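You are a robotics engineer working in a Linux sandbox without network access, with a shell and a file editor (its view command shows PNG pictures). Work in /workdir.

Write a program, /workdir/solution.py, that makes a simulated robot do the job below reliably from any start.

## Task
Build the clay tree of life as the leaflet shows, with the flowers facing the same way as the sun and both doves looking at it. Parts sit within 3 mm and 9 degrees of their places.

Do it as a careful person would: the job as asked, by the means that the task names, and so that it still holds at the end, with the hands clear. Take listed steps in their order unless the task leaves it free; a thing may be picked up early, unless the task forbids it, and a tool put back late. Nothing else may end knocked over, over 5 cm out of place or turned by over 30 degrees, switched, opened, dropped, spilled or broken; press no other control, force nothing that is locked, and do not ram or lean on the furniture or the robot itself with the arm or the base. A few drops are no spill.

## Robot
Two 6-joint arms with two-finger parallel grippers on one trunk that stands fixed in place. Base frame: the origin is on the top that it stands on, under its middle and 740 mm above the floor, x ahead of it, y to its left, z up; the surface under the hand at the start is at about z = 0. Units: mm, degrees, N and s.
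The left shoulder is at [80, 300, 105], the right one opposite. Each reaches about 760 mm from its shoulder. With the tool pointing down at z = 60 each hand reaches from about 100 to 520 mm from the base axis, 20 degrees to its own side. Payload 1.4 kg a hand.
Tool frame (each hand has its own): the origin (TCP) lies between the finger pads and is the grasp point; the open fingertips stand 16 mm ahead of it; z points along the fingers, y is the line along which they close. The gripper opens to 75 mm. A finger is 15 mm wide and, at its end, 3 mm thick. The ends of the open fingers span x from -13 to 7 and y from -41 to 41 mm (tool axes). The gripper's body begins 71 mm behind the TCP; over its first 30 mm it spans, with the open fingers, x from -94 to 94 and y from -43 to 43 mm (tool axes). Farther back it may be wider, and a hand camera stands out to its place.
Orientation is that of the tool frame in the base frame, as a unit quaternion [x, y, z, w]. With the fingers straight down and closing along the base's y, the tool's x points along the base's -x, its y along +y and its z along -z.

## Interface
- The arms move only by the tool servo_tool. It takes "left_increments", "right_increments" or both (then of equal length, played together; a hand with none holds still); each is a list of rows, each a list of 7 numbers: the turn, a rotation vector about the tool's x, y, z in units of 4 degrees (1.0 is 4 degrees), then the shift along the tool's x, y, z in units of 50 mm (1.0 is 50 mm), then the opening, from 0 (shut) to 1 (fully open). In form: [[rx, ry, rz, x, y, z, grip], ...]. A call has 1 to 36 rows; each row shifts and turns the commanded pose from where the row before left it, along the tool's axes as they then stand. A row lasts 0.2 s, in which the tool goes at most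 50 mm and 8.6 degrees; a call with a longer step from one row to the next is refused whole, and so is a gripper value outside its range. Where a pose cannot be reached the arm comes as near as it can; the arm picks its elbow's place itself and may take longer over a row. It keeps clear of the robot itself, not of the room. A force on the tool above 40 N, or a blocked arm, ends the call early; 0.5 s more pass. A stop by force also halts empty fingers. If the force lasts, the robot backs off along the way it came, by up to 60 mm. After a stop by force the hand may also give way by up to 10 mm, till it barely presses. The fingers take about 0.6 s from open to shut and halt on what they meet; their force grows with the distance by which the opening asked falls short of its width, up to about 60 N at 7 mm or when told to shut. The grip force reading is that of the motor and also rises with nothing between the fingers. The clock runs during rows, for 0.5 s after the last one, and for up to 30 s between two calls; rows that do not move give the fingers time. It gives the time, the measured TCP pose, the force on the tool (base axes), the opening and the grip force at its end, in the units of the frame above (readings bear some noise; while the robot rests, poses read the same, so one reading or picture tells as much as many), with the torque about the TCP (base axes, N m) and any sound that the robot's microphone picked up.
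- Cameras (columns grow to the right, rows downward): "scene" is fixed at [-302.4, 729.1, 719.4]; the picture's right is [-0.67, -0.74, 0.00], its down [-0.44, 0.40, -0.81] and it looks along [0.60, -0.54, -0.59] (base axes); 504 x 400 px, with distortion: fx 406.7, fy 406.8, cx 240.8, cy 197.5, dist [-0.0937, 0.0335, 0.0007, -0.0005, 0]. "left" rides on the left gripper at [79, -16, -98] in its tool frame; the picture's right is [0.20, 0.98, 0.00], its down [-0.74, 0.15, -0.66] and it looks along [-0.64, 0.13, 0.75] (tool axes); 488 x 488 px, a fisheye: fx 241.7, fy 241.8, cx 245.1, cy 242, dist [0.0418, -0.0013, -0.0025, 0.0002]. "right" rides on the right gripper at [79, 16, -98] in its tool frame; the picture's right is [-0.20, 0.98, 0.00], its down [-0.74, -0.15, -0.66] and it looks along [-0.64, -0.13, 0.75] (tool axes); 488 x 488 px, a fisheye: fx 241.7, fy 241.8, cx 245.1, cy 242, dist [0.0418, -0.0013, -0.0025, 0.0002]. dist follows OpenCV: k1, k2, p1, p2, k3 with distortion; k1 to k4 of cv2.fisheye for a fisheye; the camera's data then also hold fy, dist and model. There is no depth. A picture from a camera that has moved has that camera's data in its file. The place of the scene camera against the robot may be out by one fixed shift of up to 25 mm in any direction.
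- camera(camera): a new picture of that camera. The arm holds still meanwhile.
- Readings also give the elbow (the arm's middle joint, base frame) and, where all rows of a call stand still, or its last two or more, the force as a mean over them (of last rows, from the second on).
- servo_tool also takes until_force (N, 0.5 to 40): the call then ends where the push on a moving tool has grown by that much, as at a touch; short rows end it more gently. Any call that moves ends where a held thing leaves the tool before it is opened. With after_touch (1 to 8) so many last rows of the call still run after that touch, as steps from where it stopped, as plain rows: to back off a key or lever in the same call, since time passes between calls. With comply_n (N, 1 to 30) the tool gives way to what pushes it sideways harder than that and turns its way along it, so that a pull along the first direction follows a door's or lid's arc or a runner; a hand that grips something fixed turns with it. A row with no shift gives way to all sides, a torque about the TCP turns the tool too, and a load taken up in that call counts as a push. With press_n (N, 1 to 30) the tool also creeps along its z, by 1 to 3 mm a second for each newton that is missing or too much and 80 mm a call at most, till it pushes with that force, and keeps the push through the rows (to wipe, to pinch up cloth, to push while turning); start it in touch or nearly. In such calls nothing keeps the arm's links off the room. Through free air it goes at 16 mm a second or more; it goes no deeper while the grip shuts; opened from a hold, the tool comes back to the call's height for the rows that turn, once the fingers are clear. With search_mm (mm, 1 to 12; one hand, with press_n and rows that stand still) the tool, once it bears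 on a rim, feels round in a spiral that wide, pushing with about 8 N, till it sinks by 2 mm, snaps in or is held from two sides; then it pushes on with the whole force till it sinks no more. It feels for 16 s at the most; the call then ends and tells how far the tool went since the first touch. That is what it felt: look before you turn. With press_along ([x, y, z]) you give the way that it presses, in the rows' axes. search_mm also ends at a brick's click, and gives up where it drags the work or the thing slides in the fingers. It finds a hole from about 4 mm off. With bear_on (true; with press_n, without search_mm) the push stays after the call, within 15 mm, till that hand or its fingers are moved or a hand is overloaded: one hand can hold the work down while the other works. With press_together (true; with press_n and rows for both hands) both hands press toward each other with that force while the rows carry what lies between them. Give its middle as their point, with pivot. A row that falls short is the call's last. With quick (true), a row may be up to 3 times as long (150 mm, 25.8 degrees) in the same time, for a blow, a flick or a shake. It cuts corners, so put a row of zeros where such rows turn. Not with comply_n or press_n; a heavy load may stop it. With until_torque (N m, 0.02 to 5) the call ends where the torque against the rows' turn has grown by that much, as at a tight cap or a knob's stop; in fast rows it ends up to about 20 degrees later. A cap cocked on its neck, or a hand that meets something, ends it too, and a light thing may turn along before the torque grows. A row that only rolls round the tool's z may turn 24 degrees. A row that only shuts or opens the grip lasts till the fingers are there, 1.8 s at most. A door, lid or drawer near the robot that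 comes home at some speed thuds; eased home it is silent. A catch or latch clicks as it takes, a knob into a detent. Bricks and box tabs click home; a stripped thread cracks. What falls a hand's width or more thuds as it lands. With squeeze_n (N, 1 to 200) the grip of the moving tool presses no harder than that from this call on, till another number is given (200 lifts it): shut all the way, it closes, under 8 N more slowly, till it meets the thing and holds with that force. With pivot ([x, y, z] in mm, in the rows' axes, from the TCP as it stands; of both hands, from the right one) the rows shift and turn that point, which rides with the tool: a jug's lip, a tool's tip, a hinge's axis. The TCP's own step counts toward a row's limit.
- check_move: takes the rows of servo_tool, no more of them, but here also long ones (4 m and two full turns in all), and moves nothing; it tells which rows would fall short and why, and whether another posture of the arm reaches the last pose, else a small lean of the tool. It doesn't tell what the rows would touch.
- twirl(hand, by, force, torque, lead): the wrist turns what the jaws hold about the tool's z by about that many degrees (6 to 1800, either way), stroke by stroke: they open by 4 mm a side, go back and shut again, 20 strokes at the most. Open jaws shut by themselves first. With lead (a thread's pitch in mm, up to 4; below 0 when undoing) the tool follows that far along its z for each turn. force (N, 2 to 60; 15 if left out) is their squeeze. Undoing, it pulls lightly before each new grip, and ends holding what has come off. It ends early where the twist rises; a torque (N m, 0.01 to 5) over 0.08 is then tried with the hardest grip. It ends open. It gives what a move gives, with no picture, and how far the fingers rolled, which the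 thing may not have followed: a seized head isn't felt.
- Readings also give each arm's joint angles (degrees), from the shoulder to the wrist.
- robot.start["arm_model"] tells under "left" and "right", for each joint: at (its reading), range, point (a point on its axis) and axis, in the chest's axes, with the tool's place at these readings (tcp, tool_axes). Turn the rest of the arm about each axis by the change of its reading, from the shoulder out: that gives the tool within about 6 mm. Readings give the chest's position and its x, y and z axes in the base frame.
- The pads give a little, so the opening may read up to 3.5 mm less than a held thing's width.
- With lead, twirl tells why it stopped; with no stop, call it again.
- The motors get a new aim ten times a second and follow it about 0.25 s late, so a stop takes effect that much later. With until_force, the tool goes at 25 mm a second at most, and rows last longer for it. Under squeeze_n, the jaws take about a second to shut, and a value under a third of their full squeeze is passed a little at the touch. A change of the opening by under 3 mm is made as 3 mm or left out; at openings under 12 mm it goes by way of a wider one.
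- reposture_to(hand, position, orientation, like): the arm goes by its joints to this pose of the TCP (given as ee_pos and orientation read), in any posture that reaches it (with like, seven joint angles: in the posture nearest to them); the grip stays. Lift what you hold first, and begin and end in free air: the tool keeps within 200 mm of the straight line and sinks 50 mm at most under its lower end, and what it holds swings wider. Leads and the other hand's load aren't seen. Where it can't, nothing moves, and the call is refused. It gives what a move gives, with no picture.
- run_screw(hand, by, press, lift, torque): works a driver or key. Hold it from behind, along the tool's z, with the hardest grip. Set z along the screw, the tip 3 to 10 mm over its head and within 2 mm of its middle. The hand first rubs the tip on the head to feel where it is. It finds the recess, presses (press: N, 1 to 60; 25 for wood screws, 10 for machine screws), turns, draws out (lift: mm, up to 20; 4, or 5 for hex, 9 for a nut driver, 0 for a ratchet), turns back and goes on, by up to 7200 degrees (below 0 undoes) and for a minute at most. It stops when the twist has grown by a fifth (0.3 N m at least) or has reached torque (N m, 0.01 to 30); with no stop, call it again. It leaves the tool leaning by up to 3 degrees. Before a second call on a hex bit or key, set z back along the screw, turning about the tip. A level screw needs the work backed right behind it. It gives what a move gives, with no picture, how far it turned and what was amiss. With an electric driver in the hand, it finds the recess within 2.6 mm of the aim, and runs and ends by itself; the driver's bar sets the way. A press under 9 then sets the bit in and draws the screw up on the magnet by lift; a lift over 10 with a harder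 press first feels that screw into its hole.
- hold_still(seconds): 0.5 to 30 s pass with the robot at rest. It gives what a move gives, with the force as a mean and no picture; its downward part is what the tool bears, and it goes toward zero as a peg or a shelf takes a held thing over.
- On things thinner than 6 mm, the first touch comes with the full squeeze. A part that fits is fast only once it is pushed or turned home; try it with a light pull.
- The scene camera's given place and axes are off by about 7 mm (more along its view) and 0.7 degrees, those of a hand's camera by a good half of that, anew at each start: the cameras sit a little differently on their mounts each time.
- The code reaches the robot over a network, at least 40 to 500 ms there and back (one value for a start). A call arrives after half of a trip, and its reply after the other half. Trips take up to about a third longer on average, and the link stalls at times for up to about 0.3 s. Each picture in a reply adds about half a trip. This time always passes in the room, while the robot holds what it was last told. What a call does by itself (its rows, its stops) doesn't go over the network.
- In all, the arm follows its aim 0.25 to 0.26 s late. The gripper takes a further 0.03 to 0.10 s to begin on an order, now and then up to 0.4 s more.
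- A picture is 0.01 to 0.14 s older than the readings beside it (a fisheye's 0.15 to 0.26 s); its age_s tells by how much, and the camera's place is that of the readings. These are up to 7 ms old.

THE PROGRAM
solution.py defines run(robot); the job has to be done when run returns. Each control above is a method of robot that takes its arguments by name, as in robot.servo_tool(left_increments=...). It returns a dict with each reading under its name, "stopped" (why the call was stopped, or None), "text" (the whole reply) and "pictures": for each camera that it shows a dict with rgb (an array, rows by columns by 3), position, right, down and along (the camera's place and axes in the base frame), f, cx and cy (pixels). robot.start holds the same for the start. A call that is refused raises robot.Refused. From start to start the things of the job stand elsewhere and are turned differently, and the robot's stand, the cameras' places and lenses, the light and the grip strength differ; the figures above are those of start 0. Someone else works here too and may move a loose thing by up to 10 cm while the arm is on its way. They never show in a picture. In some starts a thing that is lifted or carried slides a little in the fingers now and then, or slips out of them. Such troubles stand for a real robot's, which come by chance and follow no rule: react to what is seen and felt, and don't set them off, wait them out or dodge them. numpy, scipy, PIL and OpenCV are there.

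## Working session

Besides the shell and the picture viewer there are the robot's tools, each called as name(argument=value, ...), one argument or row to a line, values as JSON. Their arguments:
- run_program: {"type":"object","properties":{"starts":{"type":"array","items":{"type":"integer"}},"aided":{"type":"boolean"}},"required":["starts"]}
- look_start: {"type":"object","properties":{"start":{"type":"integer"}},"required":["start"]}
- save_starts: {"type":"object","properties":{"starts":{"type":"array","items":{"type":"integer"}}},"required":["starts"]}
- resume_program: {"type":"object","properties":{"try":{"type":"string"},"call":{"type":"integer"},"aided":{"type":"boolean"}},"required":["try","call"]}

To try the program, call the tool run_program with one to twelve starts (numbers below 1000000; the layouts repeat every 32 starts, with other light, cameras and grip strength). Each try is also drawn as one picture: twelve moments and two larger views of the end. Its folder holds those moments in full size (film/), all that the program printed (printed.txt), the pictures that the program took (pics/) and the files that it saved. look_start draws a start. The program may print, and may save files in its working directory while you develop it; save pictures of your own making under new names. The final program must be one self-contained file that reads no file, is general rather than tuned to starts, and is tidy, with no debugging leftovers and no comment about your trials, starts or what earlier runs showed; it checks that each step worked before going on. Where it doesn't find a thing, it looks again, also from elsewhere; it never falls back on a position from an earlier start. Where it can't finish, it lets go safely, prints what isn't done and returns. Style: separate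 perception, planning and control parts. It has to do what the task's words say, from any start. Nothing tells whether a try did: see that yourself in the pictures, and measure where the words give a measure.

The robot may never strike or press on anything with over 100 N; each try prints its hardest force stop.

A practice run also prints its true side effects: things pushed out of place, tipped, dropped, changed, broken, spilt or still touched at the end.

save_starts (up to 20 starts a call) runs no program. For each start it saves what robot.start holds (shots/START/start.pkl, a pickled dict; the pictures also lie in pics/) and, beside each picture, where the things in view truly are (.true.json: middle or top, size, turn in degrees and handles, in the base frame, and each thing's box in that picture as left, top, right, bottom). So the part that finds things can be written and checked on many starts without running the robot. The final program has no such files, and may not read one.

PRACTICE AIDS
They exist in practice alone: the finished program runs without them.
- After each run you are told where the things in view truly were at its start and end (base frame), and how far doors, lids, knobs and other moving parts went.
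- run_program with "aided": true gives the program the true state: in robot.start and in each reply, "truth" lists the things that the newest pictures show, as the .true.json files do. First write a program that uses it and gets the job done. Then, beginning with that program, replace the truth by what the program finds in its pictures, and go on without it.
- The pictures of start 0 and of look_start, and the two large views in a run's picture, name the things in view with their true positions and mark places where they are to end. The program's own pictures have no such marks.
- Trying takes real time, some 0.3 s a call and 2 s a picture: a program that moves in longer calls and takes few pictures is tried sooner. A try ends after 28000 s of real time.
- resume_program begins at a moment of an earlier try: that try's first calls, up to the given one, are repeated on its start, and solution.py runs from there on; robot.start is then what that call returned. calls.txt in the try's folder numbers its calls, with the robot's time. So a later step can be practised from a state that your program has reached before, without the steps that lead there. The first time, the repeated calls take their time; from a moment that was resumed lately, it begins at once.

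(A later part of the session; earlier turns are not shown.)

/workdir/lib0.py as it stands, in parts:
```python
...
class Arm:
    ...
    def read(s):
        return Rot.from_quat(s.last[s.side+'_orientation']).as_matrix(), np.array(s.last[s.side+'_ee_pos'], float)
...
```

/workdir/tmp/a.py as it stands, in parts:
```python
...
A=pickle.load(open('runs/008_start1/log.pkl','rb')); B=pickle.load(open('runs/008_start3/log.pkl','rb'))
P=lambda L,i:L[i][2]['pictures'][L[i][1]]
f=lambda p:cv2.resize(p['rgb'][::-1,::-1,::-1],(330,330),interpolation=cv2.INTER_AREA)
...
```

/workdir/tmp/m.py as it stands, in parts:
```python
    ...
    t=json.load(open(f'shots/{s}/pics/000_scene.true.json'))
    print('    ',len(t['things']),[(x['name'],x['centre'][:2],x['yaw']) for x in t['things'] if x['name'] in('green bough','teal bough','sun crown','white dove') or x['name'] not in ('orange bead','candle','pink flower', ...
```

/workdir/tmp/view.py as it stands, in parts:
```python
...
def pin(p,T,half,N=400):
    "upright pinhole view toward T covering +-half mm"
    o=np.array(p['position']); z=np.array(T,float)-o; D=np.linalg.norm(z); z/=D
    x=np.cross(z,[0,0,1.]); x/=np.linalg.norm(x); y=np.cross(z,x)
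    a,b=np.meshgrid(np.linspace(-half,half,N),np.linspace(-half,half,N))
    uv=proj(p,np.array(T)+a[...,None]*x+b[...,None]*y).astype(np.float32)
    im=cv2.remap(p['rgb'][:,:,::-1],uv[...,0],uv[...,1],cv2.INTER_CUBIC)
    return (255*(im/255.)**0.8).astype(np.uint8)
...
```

View /workdir/tmp/o.png

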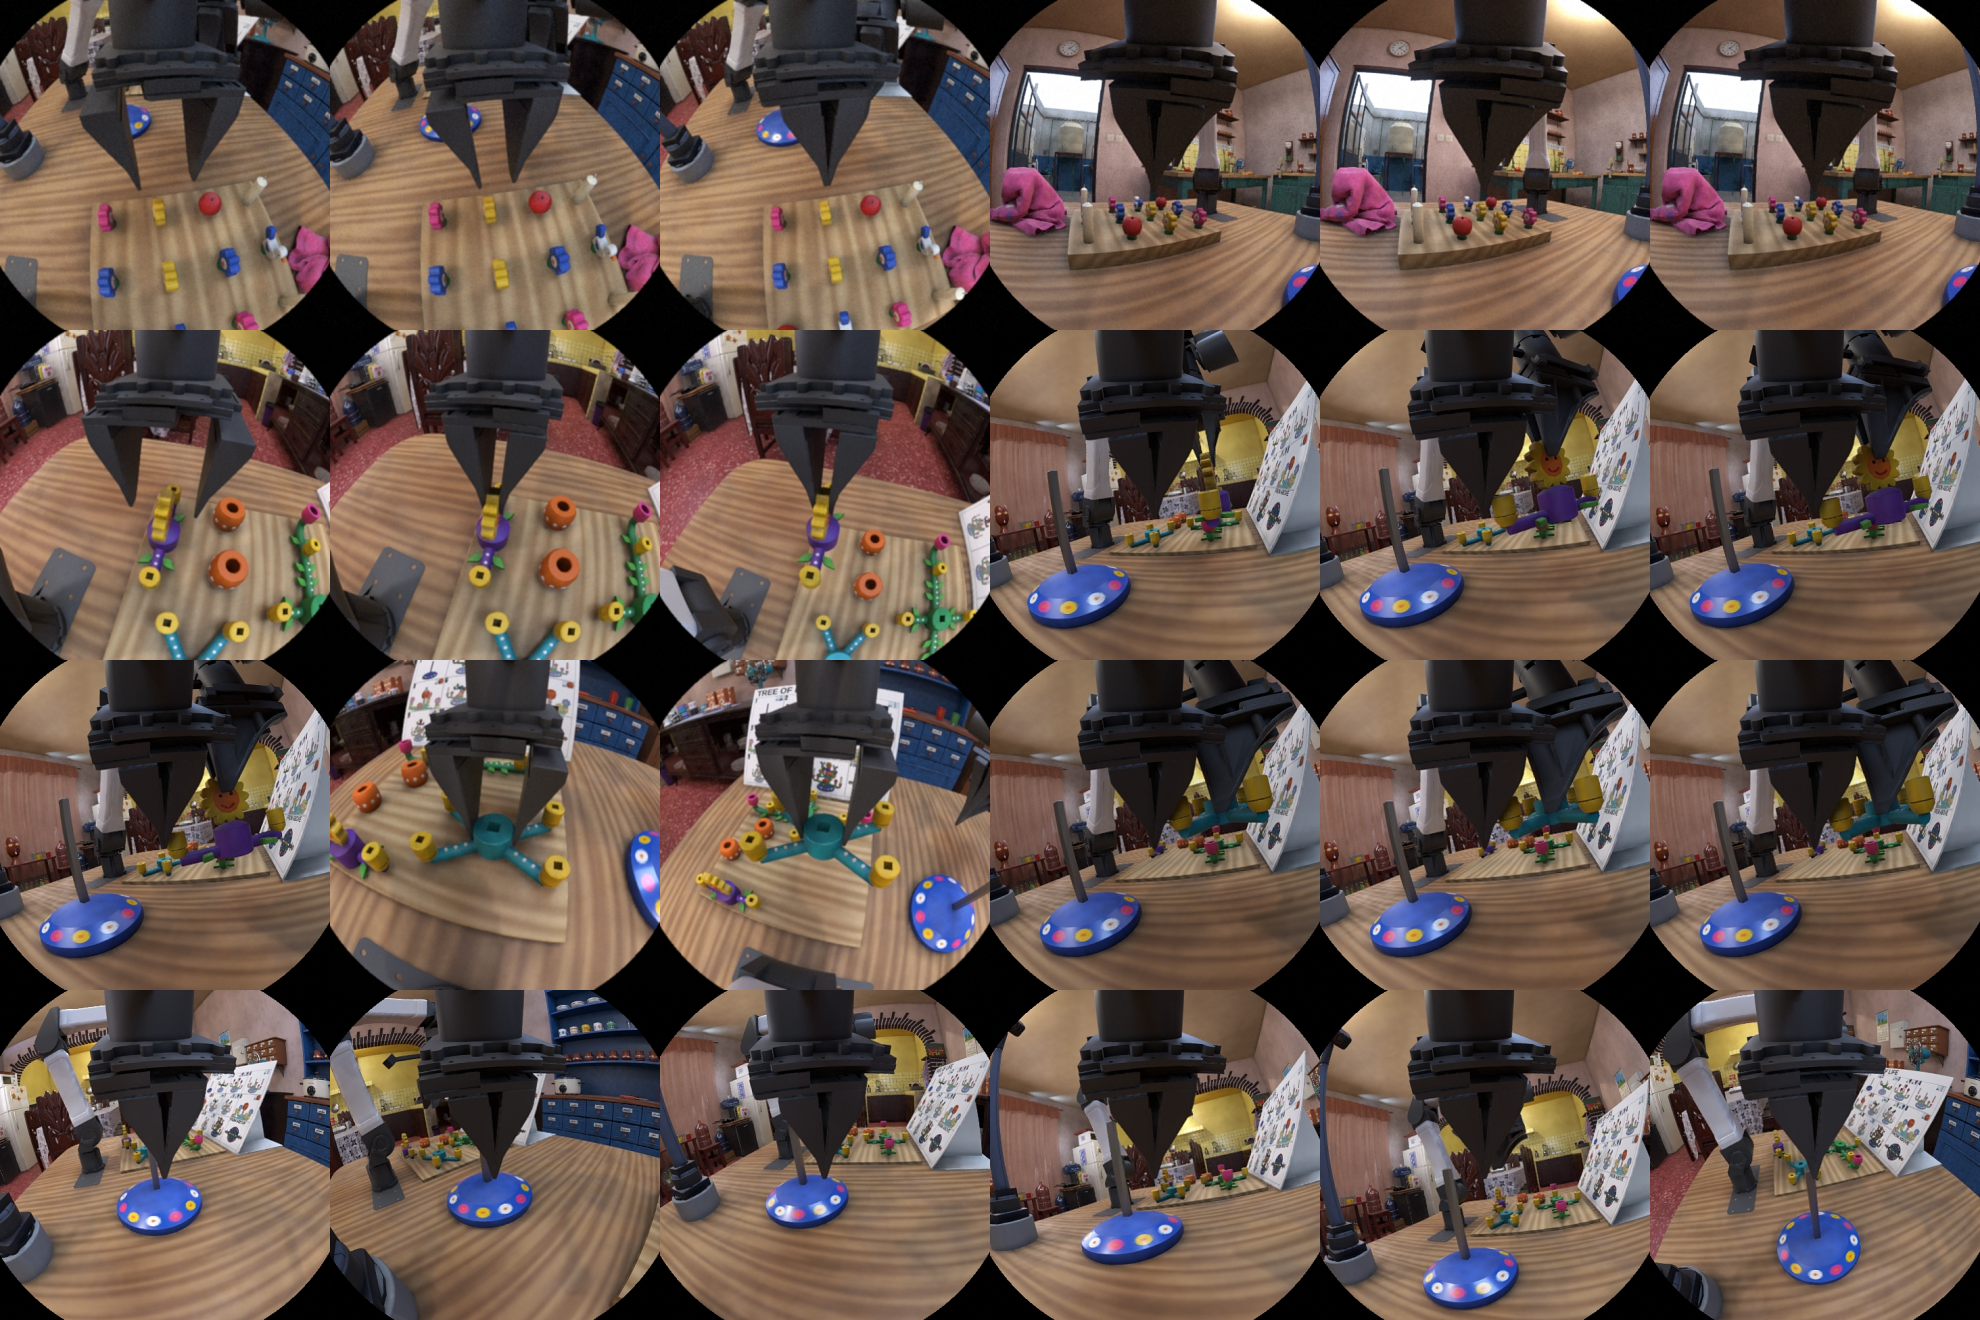

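```bash
cd /workdir; mkdir -p src; cat > src/a_base.py <<'E'
"""Builds the clay tree of life with two arms.

Parts of the program:
  geometry    poses and the shapes of the parts and of the gripper
  perception  fits those shapes to the pictures of the hand cameras
  planning    arm kinematics, clearances, grips, viewpoints and paths
  control     arm motion, picking, inserting and the leaflet's steps

Poses are 4 x 4 matrices in mm. A part's own frame has z up, its origin under
its hub or collar, and its front toward -x.
"""
import cv2
import numpy as np
from scipy.spatial import cKDTree
from scipy.spatial.transform import Rotation


# ======================================================================
# Geometry
# ======================================================================

def rotation(vector):
    return cv2.Rodrigues(np.asarray(vector, float))[0]


def rotvec(matrix):
    return Rotation.from_matrix(matrix[:3, :3]).as_rotvec()


def pose(position=(0, 0, 0), axes=None):
    out = np.eye(4)
    out[:3, 3] = position
    if axes is not None:
        out[:3, :3] = axes
    return out


def shift(x=0.0, y=0.0, z=0.0):
    return pose((x, y, z))


def turn(x=0.0, y=0.0, z=0.0):
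    """A turn given as a rotation vector in degrees."""
    return pose(axes=rotation(np.radians([x, y, z])))


def inverse(a):
    return pose(-a[:3, :3].T @ a[:3, 3], a[:3, :3].T)


def transform(a, points):
    return np.asarray(points) @ a[:3, :3].T + a[:3, 3]


def nudge(a, twist):
    """Shifts (mm) and turns (radians) a pose along its own axes."""
    return a @ pose(twist[:3], rotation(twist[3:]))


def twist_between(a, b):
    step = inverse(a) @ b
    return np.r_[step[:3, 3], rotvec(step)]


def gap_between(a, b):
    """Distance in mm and angle in degrees between two poses."""
    twist = twist_between(a, b)
    return np.linalg.norm(twist[:3]), np.degrees(np.linalg.norm(twist[3:]))


def blend(a, b, share):
    return nudge(a, share * twist_between(a, b))


def heading(a):
    return np.degrees(np.arctan2(a[1, 0] - a[0, 1], a[0, 0] + a[1, 1]))


def lean(a):
    return np.degrees(np.arccos(np.clip(a[2, 2], -1, 1)))


def wrap(angle, period=360.0):
    return (angle + period / 2) % period - period / 2


def unit(vector):
    vector = np.asarray(vector, float)
    return vector / (np.linalg.norm(vector, axis=-1, keepdims=True) + 1e-12)


def tool_down(yaw=0.0, pitch=0.0, roll=0.0):
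    """Fingers down; pitch swings them away from the camera, roll to its left."""
    return turn(z=yaw) @ turn(x=roll) @ turn(y=-pitch) @ np.diag([-1.0, 1, -1, 1])


(WOOD, GREY, BLUE, GREEN, TEAL, PURPLE, ORANGE, YELLOW, PINK, RED, WHITE, WAX,
 STEEL, HOLE, VAGUE) = range(15)


class Mesh:
    """Closed skins of quads, each skin stretched over a stack of rings."""

    def __init__(self, skins):
        points, quads, paint, edges, sides = [], [], [], [], []
        first_point = first_quad = 0
        for rings, colours in skins:
            rings = np.array(rings, float)
            count, size = rings.shape[:2]
            node = first_point + np.arange(count * size).reshape(count, size)
            face = first_quad + np.arange((count - 1) * size).reshape(count - 1, size)
            after = np.roll(node, -1, 1)
            corners = np.stack([node[:-1], after[:-1], after[1:], node[1:]], -1).reshape(-1, 4)
            flat = rings.reshape(-1, 3)
            local = flat[corners - first_point] - flat.mean(0)
            outward = np.cross(local[:, 2] - local[:, 0], local[:, 3] - local[:, 1])
            if np.sum(outward * local.mean(1)) < 0:
                corners = corners[:, ::-1]
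            points.append(flat)
            quads.append(corners)
            paint.append(np.repeat(np.broadcast_to(colours, count - 1), size))
            edges += [np.c_[node[:-1].ravel(), node[1:].ravel()],
                      np.c_[node[1:-1].ravel(), after[1:-1].ravel()]]
            sides += [np.c_[face.ravel(), np.roll(face, 1, 1).ravel()],
                      np.c_[face[:-1].ravel(), face[1:].ravel()]]
            first_point += count * size
            first_quad += (count - 1) * size
        self.points, self.quads = np.vstack(points), np.vstack(quads)
        self.paint = np.concatenate(paint)
        self.edges, self.sides = np.vstack(edges), np.vstack(sides)
        corners = self.points[self.quads]
        normals = np.cross(corners[:, 2] - corners[:, 0], corners[:, 3] - corners[:, 1])
        self.areas = np.linalg.norm(normals, axis=1) / 2
        self.normals, self.middles = unit(normals), corners.mean(1)
        one, two = self.sides.T
        self.marked = ((self.paint[one] != self.paint[two])
                       | (np.sum(self.normals[one] * self.normals[two], 1) < 0.5))

    def cloud(self, spacing=4.0):
        """Points spread over the surface."""
        rng = np.random.default_rng(0)
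        count = int(6 * self.areas.sum() / spacing ** 2)
        picked = rng.choice(len(self.quads), count, p=self.areas / self.areas.sum())
        a, b, c, d = self.points[self.quads[picked]].transpose(1, 0, 2)
        u, v = rng.random((2, count, 1))
        points = np.vstack([self.points, (a + u * (b - a)) * (1 - v) + (d + u * (c - d)) * v])
        return points[np.unique(np.round(points / spacing), axis=0, return_index=True)[1]]


def lathe(profile, colours, at=np.eye(4), size=24):
    """A skin about z from (radius, z) rings; a negative radius is a square's half width."""
    angle = np.linspace(0, 2 * np.pi, size, endpoint=False) + np.pi / 4
    circle = np.c_[np.cos(angle), np.sin(angle)]
    square = circle / np.abs(circle).max(1, keepdims=True)
    rings = [np.c_[circle * r if r >= 0 else square * -r, np.full(size, z)] for r, z in profile]
    return transform(at, rings), colours


def slab(outline, thickness, colour, bevel=0.8):
    """A bevelled skin with a star-shaped (y, z) outline."""
    outline = np.asarray(outline, float)
    middle = outline.mean(0)
    inset = outline - bevel * unit(outline - middle)
    half = thickness / 2
    layers = [(-half, outline * 0 + middle), (-half, inset), (bevel - half, outline),
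              (half - bevel, outline), (half, inset), (half, outline * 0 + middle)]
    return [np.c_[np.full(len(ring), x), ring] for x, ring in layers], colour


def branch(path, radius, colour, at):
    """A round skin along a path of (y, z) points."""
    path = np.c_[np.zeros(len(path)), path]
    across = np.cross(unit(np.gradient(path, axis=0)), [1.0, 0, 0])
    angle = np.linspace(0, 2 * np.pi, 12, endpoint=False)[:, None]
    rings = [p + radius * (np.cos(angle) * [1, 0, 0] + np.sin(angle) * a)
             for p, a in zip(path, across)]
    return transform(at, [rings[0] * 0 + path[0], *rings, rings[0] * 0 + path[-1]]), colour


def rosette(petals, reach, petal_radius, height, phase, size):
    """The outline of a ring of round petals."""
    angle = np.linspace(0, 2 * np.pi, size, endpoint=False)
    off = wrap(angle, 2 * np.pi / petals)
    radius = reach * np.cos(off) + np.sqrt(np.maximum(petal_radius ** 2 - (reach * np.sin(off)) ** 2, 0))
    angle = angle + np.radians(phase)
    return np.c_[radius * np.sin(angle), height + radius * np.cos(angle)]


def spot(radius, colour, at):
    return lathe([(0, -0.4), (radius, -0.4), (radius, 0.15), (0, 0.15)], colour, at, 16)
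E
cat > src/c_see.py <<'E'


# ======================================================================
# Perception
# ======================================================================

PAINTS = {
    WOOD: (172, 132, 100), GREY: (46, 42, 42), BLUE: (48, 68, 160), GREEN: (40, 112, 62),
    TEAL: (40, 125, 145), PURPLE: (92, 45, 135), ORANGE: (190, 78, 30), YELLOW: (195, 148, 30),
    PINK: (190, 48, 108), RED: (160, 32, 32), WHITE: (180, 172, 175), WAX: (185, 165, 140),
    STEEL: (85, 72, 68), HOLE: (35, 25, 18), VAGUE: (100, 100, 100)}
PAINT_TABLE = np.array([PAINTS[k] for k in range(len(PAINTS))], float)


def tone(rgb):
    """Log brightness and two log colour differences."""
    r, g, b = np.moveaxis(np.log(np.asarray(rgb, np.float32) + 14), -1, 0)
    return np.stack([(r + g + b) / 3, (r - g) * 0.707, (r + g - 2 * b) * 0.408], -1)


def likeness(seen, paint):
    """How well tones match a paint, from 0 to 1; shade and gloss count little."""
    want = tone(PAINT_TABLE)[paint]
    depth = np.linalg.norm(want[..., 1:], axis=-1)
    hue = want[..., 1:] / (depth[..., None] + 1e-6)
    off = seen - want
    along = off[..., 1] * hue[..., 0] + off[..., 2] * hue[..., 1]
    across = off[..., 2] * hue[..., 0] - off[..., 1] * hue[..., 1]
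    misfit = ((off[..., 0] / 0.55) ** 2 + (along / (0.1 + 0.2 * depth)) ** 2
              + (across / (0.09 + 0.07 * depth)) ** 2)
    hole = np.maximum(off[..., 0], 0) ** 2 / 0.2
    return np.exp(-0.5 * np.where(np.asarray(paint) == HOLE, hole, misfit))


class Picture:
    """One picture with its lens; `pose` is the best guess at the camera's place."""

    def __init__(self, data):
        self.rgb = np.asarray(data['rgb'])[..., :3]
        self.height, self.width = self.rgb.shape[:2]
        self.focal = np.array([data['f'], data.get('fy', data['f'])])
        self.centre = np.array([data['cx'], data['cy']])
        self.dist = np.array(data.get('dist', np.zeros(5)), float)
        self.fisheye = data.get('model') == 'fisheye'
        axes = np.array([data['right'], data['down'], data['along']], float).T
        self.pose = pose(data['position'], Rotation.from_matrix(axes).as_matrix())
        self.smooth = cv2.GaussianBlur(self.rgb.astype(np.float32), (0, 0), 0.6)
        self.tones = tone(self.smooth)
        self._maps = {}

    def pixels(self, points):
        """Projects points given in the camera's frame."""
        radius = np.hypot(points[..., 0], points[..., 1]) + 1e-9
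        k = self.dist
        if self.fisheye:
            a = np.arctan2(radius, points[..., 2])
            s = np.minimum(a * a, 2.5)
            bent = a * (1 + s * (k[0] + s * (k[1] + s * (k[2] + s * k[3]))))
        else:
            a = radius / np.maximum(points[..., 2], 1.0)
            s = np.minimum(a * a, 1.0)
            bent = a * (1 + s * (k[0] + s * k[1]))
        return self.centre + self.focal * points[..., :2] * (bent / radius)[..., None]

    def project(self, points):
        return self.pixels(transform(inverse(self.pose), points))

    def inside(self, pixels, margin=3):
        x, y = pixels[..., 0], pixels[..., 1]
        within = (x > margin) & (y > margin) & (x < self.width - 1 - margin) & (y < self.height - 1 - margin)
        if self.fisheye:
            within &= np.linalg.norm((pixels - self.centre) / self.focal, axis=-1) < 1.13 - margin / 240
        return within

    def paint_map(self, paint, blur=0.0):
        if (paint, blur) not in self._maps:
            plain = self.paint_map(paint) if blur else likeness(self.tones, paint).astype(np.float32)
            self._maps[paint, blur] = cv2.GaussianBlur(plain, (0, 0), blur) if blur else plain
        return self._maps[paint, blur]

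    def look_up(self, image, pixels):
        x = np.clip(np.rint(pixels[..., 0]), 0, self.width - 1).astype(int)
        y = np.clip(np.rint(pixels[..., 1]), 0, self.height - 1).astype(int)
        return image[y, x]


class Drawing:
    """What a picture should show of some (mesh, pose) items."""

    def __init__(self, picture, items):
        self.picture, self.items = picture, items
        to_camera = inverse(picture.pose)
        self.local, self.facing = [], []
        corners, depths, tags = [], [], []
        for index, (mesh, at) in enumerate(items):
            local = to_camera @ at
            facing = np.sum(mesh.normals * (inverse(local)[:3, 3] - mesh.middles), 1) > 0
            points = transform(local, mesh.points)
            pixels, distance = picture.pixels(points), np.linalg.norm(points, axis=1)
            quads = np.flatnonzero(facing & (points[:, 2] > 0.1 * distance)[mesh.quads].all(1))
            light = 0.62 + 0.5 * np.clip(mesh.normals[quads] @ at[2, :3], -0.3, 1)
            for half in ([0, 1, 2], [0, 2, 3]):
                nodes = mesh.quads[quads][:, half]
                corners.append(pixels[nodes])
                depths.append(distance[nodes])
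                tags.append(np.c_[np.full(len(quads), index), mesh.paint[quads], light])
            self.local.append(local)
            self.facing.append(facing)
        self.depth, face = self._rasterise(np.vstack(corners), np.vstack(depths))
        tags = np.vstack(tags + [[[-1, WOOD, 1.0]]])
        self.item, self.paint = tags[:, 0].astype(int)[face], tags[:, 1].astype(int)[face]
        self.light = tags[:, 2][face]

    def _rasterise(self, corners, depths):
        width, height = self.picture.width, self.picture.height
        low = np.maximum(np.ceil(corners.min(1)), 0).astype(int)
        high = np.minimum(np.floor(corners.max(1)), [width - 1, height - 1]).astype(int)
        size = np.maximum(high - low + 1, 0)
        u, v = corners[:, 1] - corners[:, 0], corners[:, 2] - corners[:, 0]
        area = u[:, 0] * v[:, 1] - u[:, 1] * v[:, 0]
        count = size.prod(1) * (np.abs(area) > 1e-6)
        face = np.repeat(np.arange(len(corners)), count)
        y, x = np.divmod(np.arange(len(face)) - (np.cumsum(count) - count)[face], size[face, 0])
        x, y = x + low[face, 0], y + low[face, 1]
        dx, dy = x - corners[face, 0, 0], y - corners[face, 0, 1]
        a = (dx * v[face, 1] - dy * v[face, 0]) / area[face]
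        b = (dy * u[face, 0] - dx * u[face, 1]) / area[face]
        hit = (a >= 0) & (b >= 0) & (a + b <= 1)
        face, a, b, cell = face[hit], a[hit], b[hit], (y * width + x)[hit]
        near = 1 / depths[face]
        depth = 1 / (near[:, 0] * (1 - a - b) + near[:, 1] * a + near[:, 2] * b)
        nearest = np.full(width * height, 1e5)
        np.minimum.at(nearest, cell, depth)
        owner = np.full(width * height, -1)
        front = depth <= nearest[cell]
        owner[cell[front]] = face[front]
        return nearest.reshape(height, width), owner.reshape(height, width)

    def patches(self, index, count=300):
        """Seen surface points of an item, in its own frame, with their paints."""
        mesh, picture = self.items[index][0], self.picture
        points = transform(self.local[index], mesh.middles)
        distance = np.linalg.norm(points, axis=1)
        slant = -np.sum(mesh.normals @ self.local[index][:3, :3].T * points, 1) / distance
        pixels = picture.pixels(points)
        seen = (slant > 0) & (picture.look_up(self.depth, pixels) > distance - 2) & (mesh.paint != VAGUE)
        weight = mesh.areas * slant / distance ** 2 * seen
        if weight.sum() <= 0:
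            return np.zeros((0, 3)), np.zeros(0, int)
        rng = np.random.default_rng(0)
        quads = rng.choice(len(weight), count, p=weight / weight.sum())
        a, b, c, d = mesh.points[mesh.quads[quads]].transpose(1, 0, 2)
        u, v = rng.random((2, count, 1))
        return (a + u * (b - a)) * (1 - v) + (d + u * (c - d)) * v, mesh.paint[quads]

    def agreement(self, index):
        """The share of an item's pixels that have the expected paint, and their number."""
        rows, columns = np.nonzero((self.item == index) & (self.paint != VAGUE))
        keep = self.picture.inside(np.c_[columns, rows])
        rows, columns = rows[keep], columns[keep]
        match = likeness(self.picture.tones[rows, columns], self.paint[rows, columns]) > 0.08
        return (match.mean() if len(match) else 0.0), len(match)

    def contour(self, index, spacing=2.0):
        """Seen points on an item's outlines, creases and paint borders."""
        mesh, picture, local = self.items[index][0], self.picture, self.local[index]
        facing = self.facing[index][mesh.sides]
        chosen = np.flatnonzero((facing[:, 0] != facing[:, 1]) | (facing.all(1) & mesh.marked))
        ends = picture.pixels(transform(local, mesh.points[mesh.edges[chosen]]))
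        length = np.linalg.norm(ends[:, 1] - ends[:, 0], axis=1) * picture.inside(ends, -40).all(1)
        total = np.cumsum(length)
        marks = np.arange(spacing / 2, total[-1] if len(total) else 0, spacing)
        which = np.searchsorted(total, marks)
        share = (1 - (total[which] - marks) / length[which])[:, None]
        nodes = mesh.edges[chosen[which]]
        start, end = mesh.points[nodes[:, 0]], mesh.points[nodes[:, 1]]
        points = start + share * (end - start)
        seen = transform(local, points)
        pixels = picture.pixels(seen)
        tangent = unit(picture.pixels(transform(local, points + 0.1 * unit(end - start))) - pixels)
        normals = np.c_[-tangent[:, 1], tangent[:, 0]]
        distance = np.linalg.norm(seen, axis=1)
        flanks = np.stack([pixels - 1.5 * normals, pixels + 1.5 * normals])
        depth, paint = picture.look_up(self.depth, flanks), picture.look_up(self.paint, flanks)
        light, item = picture.look_up(self.light, flanks), picture.look_up(self.item, flanks)
        own = (item == index) & (np.abs(depth - distance) < 3 + distance / 30)
        keep = (picture.inside(pixels, 5) & own.any(0) & (depth.max(0) > distance - 0.7)
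                & ((item == index) | (depth > distance - 3)).all(0) & (paint != VAGUE).all(0)
                & ((paint[0] != paint[1]) | (np.abs(light[0] - light[1]) > 0.25)))
        return dict(points=points[keep], pixels=pixels[keep], normals=normals[keep],
                    paint=paint.T[keep], light=light.T[keep], own=own.T[keep],
                    nodes=nodes[keep], share=share[keep])


def match_contour(picture, contour, reach):
    """Finds each contour point's edge along its normal: offsets in pixels, and weights."""
    count = len(contour['pixels'])
    if not count:
        return np.zeros(0), np.zeros(0)
    steps = np.arange(-reach - 2.5, reach + 2.6, 0.5)
    normals = contour['normals'][:, None]
    line = contour['pixels'][:, None] + steps[None, :, None] * normals
    profile = 0
    for aside in (-0.7, 0.7):
        grid = (line + aside * normals[..., ::-1] * [-1, 1]).astype(np.float32)
        profile = profile + cv2.remap(picture.smooth, grid[..., 0], grid[..., 1], cv2.INTER_CUBIC) / 2
    profile = np.maximum(profile, 0)
    tones = tone(profile)
    before, after = tones[:, 1:-9], tones[:, 9:-1]
    paint, own = contour['paint'], contour['own']
    first, second = paint[:, :1], paint[:, 1:]
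    fit = [likeness(before, first), likeness(after, second)]
    swapped = [likeness(after, first), likeness(before, second)]
    score = 1.0
    for side in (0, 1):
        inner = np.sqrt(fit[side]) * (1 - 0.9 * swapped[side] / (swapped[side] + fit[side] + 1e-6) * (first != second))
        score = score * np.where(own[:, side:side + 1], inner, 0.4 + 0.6 * np.sqrt(fit[side]))
    expected = (contour['light'][:, 1:] - contour['light'][:, :1]) * (after[..., 0] - before[..., 0])
    score = score * np.where(first == second, 0.6 * (expected > 0), 1.0)
    slope = profile[:, 2:] - profile[:, :-2]
    grey = slope.mean(-1, keepdims=True)
    strength = np.linalg.norm(slope - 0.5 * grey, axis=-1)
    left, peak, right = strength[:, 3:-5], strength[:, 4:-4], strength[:, 5:-3]
    offsets = steps[5:-5]
    quality = score * peak / (peak + 6) * ((peak >= left) & (peak > right) & (peak > 2.5))
    best = np.argmax(quality * np.sqrt(peak) * np.exp(-0.5 * (offsets / (0.8 * reach)) ** 2), 1)
    row = np.arange(count)
    left, peak, right = left[row, best], peak[row, best], right[row, best]
    fine = np.clip(0.25 * (right - left) / (2 * peak - left - right + 1e-6), -0.3, 0.3)
    quality = quality[row, best]
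    return offsets[best] + fine, np.minimum(quality / 0.3, 1) * (quality > 0.04)


def pixel_slopes(picture, seen, normals):
    """How fast points of the camera's frame move along their normals, per mm."""
    base = picture.pixels(seen)
    return np.stack([np.sum((picture.pixels(seen + 0.01 * axis) - base) * normals, 1) / 0.01
                     for axis in np.eye(3)], 1)


def best_placing(picture, placings, points, paint, blur):
    """Scores placings (n x 4 x 4, into the camera's frame) of painted points."""
    seen = np.einsum('nij,mj->nmi', placings[:, :3, :3], points) + placings[:, None, :3, 3]
    pixels = picture.pixels(seen)
    within = picture.inside(pixels)
    score = np.zeros(len(placings))
    for colour in np.unique(paint):
        mine = paint == colour
        value = picture.look_up(picture.paint_map(colour, blur), pixels[:, mine])
        score += np.sum(np.sqrt(value) * within[:, mine], 1)
    return score / max(len(points), 1)
E
cat > tmp/shapes.py <<'E'
# parametric shapes used for fitting the dimensions
P0=dict(foot_r=72,foot_h=10,foot_r2=50,foot_top=24,post=5.,post_top=170,post_ch=3,post_tip=3.2,dot_at=61,dot_r=7,
 hub_r=18,hub_h=24,hub_hole=5.6,sock_r=9.5,sock_hole=3.6,sock_h=16,
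 g_long=80,g_long_z=32,g_short=62,g_short_z=36,cup_y=122,cup_z=48,cup_r=13,cup_in=8,cup_h=18,arm_r=6.5,g_arm_z=9,g_arm_z2=8,
 t_x=31,t_y=52,t_z=33,t_hub_h=24,t_hub_r=18,t_arm_r=5.5,t_arm_z=9,t_arm_z2=8,
 c_y=54,c_z=33,c_hub_h=30,c_hub_r=18,sun_z=53,sun_reach=20,sun_p=4.5,sun_t=11,sun_face=14,c_arm_z=10,c_arm_z2=9,
 bead_r=20,bead_r1=15.5,bead_r2=19,bead_z2=8,bead_in=8,bead_h=32,
 col_r=7.5,col_h=4,col_r2=4,col_h2=8,peg=3.,peg_l=14,peg_tip=2.,
 fl_z=22,fl_reach=11,fl_p=4.8,fl_t=10,fl_w=6.5,fl_o=3,fl_ph=22.5,
 ap_r0=8,ap_z0=6,ap_r1=13.5,ap_z1=12,ap_r2=14.5,ap_z2=18,ap_r3=13,ap_z3=25,ap_r4=9,ap_z4=29,
 can_r=7,can_h=70,can_h2=72,
 dv_t=11,hd_y=-11,hd_z=27,hd_r=7,
 b0y=-8,b0z=5,b1y=-16,b1z=13,b2y=-15,b2z=21,b3y=0,b3z=20,b4y=14,b4z=20,b5y=14,b5z=13,b6y=6,b6z=5,
 t0y=9,t0z=20,t1y=19,t1z=32,t2y=25,t2z=26,t3y=15,t3z=14,tl_t=10,k0y=-17,k0z=29,k1y=-23,k1z=26.5,k2y=-17,k2z=24.5)
def shapes(p):
    g=type('P',(),p)
    def socket(x,y,top):
        b=top-g.sock_h
        return lathe([(0,b-3),(6,b-3),(g.sock_r,b),(g.sock_r,top),(-g.sock_hole,top),(-g.sock_hole,b),(0,b)],[YELLOW]*4+[HOLE]*2,shift(x,y))
    def hub(r,h,c): return lathe([(-g.hub_hole,0),(r,0),(r,h),(-g.hub_hole,h),(-g.hub_hole,0)],[c,c,c,HOLE],size=32)
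    S={}
    slope=np.degrees(np.arctan2(g.foot_top-g.foot_h,g.foot_r-g.foot_r2)); dz=g.foot_h+(g.foot_r-g.dot_at)*np.tan(np.radians(slope))
    S['foot']=[lathe([(0,0),(g.foot_r,0),(g.foot_r,g.foot_h),(g.foot_r2,g.foot_top),(g.foot_r2/2,g.foot_top),(0,g.foot_top)],BLUE,size=48),
      lathe([(0,20)]+[(-g.post,z) for z in np.linspace(20,g.post_top-g.post_ch,10)]+[(-g.post_tip,g.post_top),(0,g.post_top)],STEEL,size=4)]+[
      spot(g.dot_r,(WHITE,YELLOW,PINK)[k%3],turn(z=-15-30*k)@shift(g.dot_at,0,dz)@turn(y=slope)) for k in range(12)]
    s=[hub(g.hub_r,g.hub_h,GREEN)]
    for k in (1,-1):
        b=g.cup_z-g.cup_h
        s+=[socket(0,k*g.g_long,g.g_long_z),socket(k*g.g_short,0,g.g_short_z),
            lathe([(0,b-4),(7,b-4),(g.cup_r,b),(g.cup_r,g.cup_z),(g.cup_in,g.cup_z),(g.cup_in,b+2),(0,b+2)],PINK,shift(0,k*g.cup_y)),
            branch([(y,g.g_arm_z+(g.g_arm_z2-g.g_arm_z)*(y-15)/80) for y in (15,35,55,75,95)]+[(110,11),(119,18),(122,28)],g.arm_r,GREEN,turn(z=90-90*k)),
            branch([(15,g.g_arm_z),(32,g.g_arm_z),(50,g.g_arm_z2),(59,12),(62,19)],g.arm_r,GREEN,turn(z=90*k))]
    S['green']=s
    s=[hub(g.t_hub_r,g.t_hub_h,TEAL)]
    for a in (1,-1):
        for b in (1,-1):
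            s+=[socket(a*g.t_x,b*g.t_y,g.t_z),branch([(15,g.t_arm_z),(32,(g.t_arm_z+g.t_arm_z2)/2),(50,g.t_arm_z2),(58,10),(60,16)],g.t_arm_r,TEAL,turn(z=np.degrees(np.arctan2(-a*g.t_x,b*g.t_y))))]
    S['teal']=s
    face=lambda r,c,t,z:spot(r,c,shift(-t/2,0,z)@turn(y=-90))
    S['crown']=[lathe([(0,20),(-g.hub_hole,20),(-g.hub_hole,0),(g.c_hub_r,0),(g.c_hub_r,g.c_hub_h),(0,g.c_hub_h)],[HOLE,HOLE,PURPLE,PURPLE,PURPLE],size=32),
       slab(rosette(12,g.sun_reach,g.sun_p,g.sun_z,0,72),g.sun_t,YELLOW),face(g.sun_face,ORANGE,g.sun_t,g.sun_z)]
    for k in (1,-1): S['crown']+=[socket(0,k*g.c_y,g.c_z),branch([(15,g.c_arm_z),(30,(g.c_arm_z+g.c_arm_z2)/2),(44,g.c_arm_z2),(52,11),(54,16)],g.t_arm_r,PURPLE,turn(z=90-90*k))]
    S['bead']=[lathe([(g.bead_in,0),(g.bead_r1,0),(g.bead_r2,g.bead_z2),(g.bead_r,g.bead_h/2),(g.bead_r2,g.bead_h-g.bead_z2),(g.bead_r1,g.bead_h),(g.bead_in,g.bead_h),(g.bead_in,0)],[ORANGE]*6+[HOLE],size=32)]
    stem=[lathe([(0,0),(g.col_r,0),(g.col_r,g.col_h),(g.col_r2,g.col_h2),(0,g.col_h2)],GREEN)]
    S['peg']=[lathe([(0,-g.peg_l),(-g.peg_tip,-g.peg_l),(-g.peg,2-g.peg_l),(-g.peg,0.5),(0,0.5)],STEEL,size=4)]
    for n,c in (('pink',PINK),('yellow',YELLOW),('blue',BLUE)):
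        S[n]=stem+[slab(rosette(8,g.fl_reach,g.fl_p,g.fl_z,g.fl_ph,64),g.fl_t,c),face(g.fl_w,WHITE,g.fl_t,g.fl_z),face(g.fl_o,ORANGE,g.fl_t+.4,g.fl_z)]
    S['apple']=stem+[lathe([(0,g.ap_z0)]+[(p['ap_r%d'%i],p['ap_z%d'%i]) for i in range(5)]+[(0,g.ap_z4-1)],RED)]
    S['candle']=[lathe([(0,0)]+[(g.can_r,z) for z in np.linspace(0,g.can_h,6)]+[(0,g.can_h2)],WAX)]
    a=np.linspace(0,2*np.pi,16,endpoint=False); pts=lambda n,k:[(p['%s%dy'%(n,i)],p['%s%dz'%(n,i)]) for i in range(k)]
    S['dove']=stem+[slab(pts('b',7),g.dv_t,WHITE),slab(np.c_[g.hd_y+g.hd_r*np.cos(a),g.hd_z+g.hd_r*np.sin(a)],g.dv_t,WHITE),slab(pts('t',4),g.tl_t,BLUE),slab(pts('k',3),5,ORANGE,0.2)]
    return {k:Mesh(v) for k,v in S.items()}
E
cat > tmp/ba.py <<'E'
import pickle,sys,json,os,time
for f in ('src/a_base.py','src/c_see.py','tmp/shapes.py'): exec(open(f).read())
np.set_printoptions(precision=2,suppress=True,linewidth=170)
NAMES={'green bough':'green','teal bough':'teal','sun crown':'crown','orange bead':'bead','candle':'candle','pink flower':'pink','yellow flower':'yellow','blue flower':'blue','red clay apple':'apple','white dove':'dove'}
def world(start):
    t=json.load(open(f'shots/{start}/pics/000_right.true.json'))['things']; W=[]
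    for x in t:
        k=NAMES[x['name']]; T=shift(*x['centre'][:2],9 if k in('green','teal','crown','bead') else 5 if k=='candle' else 22)@turn(z=x['yaw']+90)
        W.append([k,T])
    y=[T for k,T in W if k=='yellow'][0]; W.append(['dove',y@shift(0,-72)])
    W.append(['foot',shift(220,90)])
    return W
def grip_mask(side,width):
    "rough occluder"
    return Mesh([lathe([(0,-56),(-70,-56),(-70,-100),(-35,-101),(-35,-160),(0,-160)],VAGUE,shift(-58),24)]+[
       ([np.array([(x0,k*y0,z),(x1,k*y0,z),(x1,k*y1,z),(x0,k*y1,z)]) for x0,x1,y0,y1,z in
         [(0,0,width/2,width/2,21)]+[(-16-u*84,12,width/2-5,width/2+8+u*24,21-u*80) for u in np.linspace(0,1,8)]+[(0,0,width/2,width/2,-59)]],VAGUE) for k in (1,-1)])
def mount(side):
    s=1 if side=='left' else -1
    z=unit([-79,16*s,98]); x=unit([16*s,79,0]); return pose((79,-16*s,-98),np.c_[x,np.cross(z,x),z])
BOARD=Mesh([lathe([(0,0),(-12,0),(-12,21.8),(0,21.8)],WOOD,size=4)])
def items(v,W,M):
    it=[(M[k],T) for k,T in W]+[(v.gm,v.pose@inverse(mount(v.side)))]
    return it+[(BOARD,shift(z=-T[2,3])@T) for k,T in W if k=='candle']
def coarse(v,W,M):
    d=Drawing(v,items(v,W,M)); pts=[];pa=[]
    for i,(k,T) in enumerate(W):
        n=int(np.sqrt(d.agreement(i)[1])*1.5)
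        if n>5 and k!='candle':
            a,b=d.patches(i,n); pts.append(transform(inverse(v.pose)@T,a)); pa.append(b)
    if not pts: return 0
    pts=np.vstack(pts); pa=np.concatenate(pa); best=np.eye(4)
    for st,n,bl in ((1.5,5,3),(0.5,3,1.5)):
        g=np.arange(-n,n+1)*st
        Ts=np.array([turn(a,b,c)@best for a in g for b in g for c in g[n-2:n+3]*1.5])
        sc=best_placing(v,Ts,pts,pa,bl); best=Ts[sc.argmax()]
    v.pose=v.pose@inverse(best); return sc.max()
def overlay(v,W,M,sc=2,box=None):
    d=Drawing(v,items(v,W,M)); im=cv2.resize(v.rgb[:,:,::-1],None,fx=sc,fy=sc,interpolation=cv2.INTER_CUBIC)
    for i in range(len(W)):
        c=d.contour(i,1.5); o,w=match_contour(v,c,2)
        for p,ww in zip(c['pixels'],w): cv2.circle(im,tuple(np.int32(((p+.5)*sc-.5)*16)),8 if sc<4 else 16,(0,255,0) if ww>0 else (255,0,255),-1,cv2.LINE_AA,4)
    if box is not None:
        x,y=np.clip(np.int32(v.project(np.array(box[0],float))),box[1],487-box[1]); h=box[1]; im=im[(y-h)*sc:(y+h)*sc,(x-h)*sc:(x+h)*sc]
    return im[::-1,::-1]
def grid(ims,c,f='tmp/o.png'):
    while len(ims)%c: ims.append(ims[0]*0)
    cv2.imwrite(f,np.vstack([np.hstack(ims[i:i+c]) for i in range(0,len(ims),c)]))
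def solve(views,Ws,P,free,reach,bodies=True):
    M=shapes(P); dM={n:shapes({**P,n:P[n]+0.01}) for n in free}
    dV={k:np.stack([(dM[n][k].points-M[k].points)/0.01 for n in free],-1) for k in M} if free else None
    off={}; n=len(free)+6*len(views)
    for key,W in Ws.items():
        for b in W:
            if id(b) not in off: off[id(b)]=(n,b); n+=6
    H=np.zeros((n,n)); g=np.zeros(n); res=[]
    for j,v in enumerate(views):
        W=Ws[v.key]; d=Drawing(v,items(v,W,M)); rv=[]
        for i,b in enumerate(W):
            c=d.contour(i); o,w=match_contour(v,c,reach)
            if len(o)<10: continue
            L=d.local[i]; X=transform(L,c['points']); s=pixel_slopes(v,X,c['normals']); sl=s@L[:3,:3]
            J=[-s,-np.cross(X,s),sl,np.cross(c['points'],sl)]; idx=[len(free)+6*j+np.arange(6),off[id(b)][0]+np.arange(6)]
            if free:
                D=dV[b[0]]; sh=c['share'][:,:,None]; J.append(np.einsum('ni,nik->nk',sl,D[c['nodes'][:,0]]*(1-sh)+D[c['nodes'][:,1]]*sh)); idx.append(np.arange(len(free)))
            J=np.hstack(J); idx=np.concatenate(idx); ww=w/(1+(o/(0.25*reach))**2)
            H[np.ix_(idx,idx)]+=J.T@(J*ww[:,None]); g[idx]+=J.T@(ww*o); rv.append(o[w>0])
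        k=len(free)+6*j+np.arange(6); pr=1/np.r_[[10.]*3,[.1]*3]**2*1.0; H[k,k]+=pr; g[k]+=pr*twist_between(v.pose,v.read)
        v.res=np.concatenate(rv) if rv else np.zeros(1); res.append(v.res)
    for o,b in off.values():
        if len(b)==2: b.append(b[1].copy())
        k=o+np.arange(6); xy=0.3 if b[0] not in('dove',) else 1.5
        pr=1/np.array([xy,xy,0.05 if b[0]=='foot' else .15,.001,.001,.01])**2*(2 if bodies else 1e4); H[k,k]+=pr; g[k]+=pr*twist_between(b[1],b[2])
    k=np.arange(len(free)); H[k,k]+=0.5; g[k]+=0.1*np.array([P0[n]-P[n] for n in free])
    x=np.linalg.solve(H,g)
    for i,nm in enumerate(free): P[nm]+=x[i]
    for j,v in enumerate(views): v.pose=nudge(v.pose,x[len(free)+6*j:][:6])
    for o,b in off.values(): b[1]=nudge(b[1],x[o:o+6])
    r=np.concatenate(res); print('reach',reach,'n',len(r),'mad',np.median(np.abs(r)).round(3))
def load(run,key,idx,width=75):
    L=pickle.load(open(f'runs/{run}/log.pkl','rb')); out=[]
    for i in idx:
        v=Picture(L[i][2]['pictures'][L[i][1]]); v.side=L[i][1]; v.key=key; v.read=v.pose.copy(); v.gm=grip_mask(v.side,width); v.name=f'{run}:{i}'; out.append(v)
    return out
E
cat > tmp/b1.py <<'E'
exec(open('tmp/ba.py').read())
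Ws={'1':world(1),'3':world(3)}
Ws['1m']=[b if b[0]!='teal' else ['teal',shift(22,21)@b[1]] for b in Ws['1']]
Ws['3e']=[b for b in Ws['3'] if b[0] not in('teal','crown','bead')]
V=load('005_start1','1',[12,13,14,15,16,17,18,19,21,22,23,24])+load('007_start1','1',range(0,12))+load('007_start1','1m',[16,17,21])+load('007_start3','3',range(0,22))+load('008_start3','3e',[22,23,24,25,26,27,28],0)+load('008_start3','3',[0,1],56)
P=dict(P0); M=shapes(P); t=time.time()
for v in V: v.sc=coarse(v,Ws[v.key],M)
print(time.time()-t, np.array([v.sc for v in V]))
for r in (6,5,4): solve(V,Ws,P,[],r,False)
pickle.dump((V,Ws,P),open('tmp/ba1.pkl','wb')); print(time.time()-t)
grid([overlay(V[i],Ws[V[i].key],M,1) for i in (0,1,2,5,10,14,25,30,33,38,51,52)],4)
E
python3 tmp/b1.py
```

```text
15.925083875656128 [0.58 0.54 0.61 0.47 0.56 0.56 0.53 0.47 0.55 0.54 0.59 0.55 0.44 0.42 0.6  0.4  0.48 0.46 0.36 0.52 0.38 0.49 0.51 0.47 0.49 0.49 0.55 0.57 0.6  0.55 0.49 0.51 0.52
 0.47 0.58 0.55 0.59 0.58 0.54 0.57 0.57 0.57 0.58 0.49 0.58 0.52 0.58 0.52 0.5  0.67 0.66 0.58 0.62 0.62 0.65 0.47 0.48 0.43]
reach 6 n 55640 mad 1.715Traceback (most recent call last):
  File "/workdir/tmp/b1.py", line 9, in <module>
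    for r in (6,5,4): solve(V,Ws,P,[],r,False)
                      ~~~~~^^^^^^^^^^^^^^^^^^^
  File "<string>", line 58, in solve
  File "<string>", line 23, in items
ValueError: too many values to unpack (expected 2)
```

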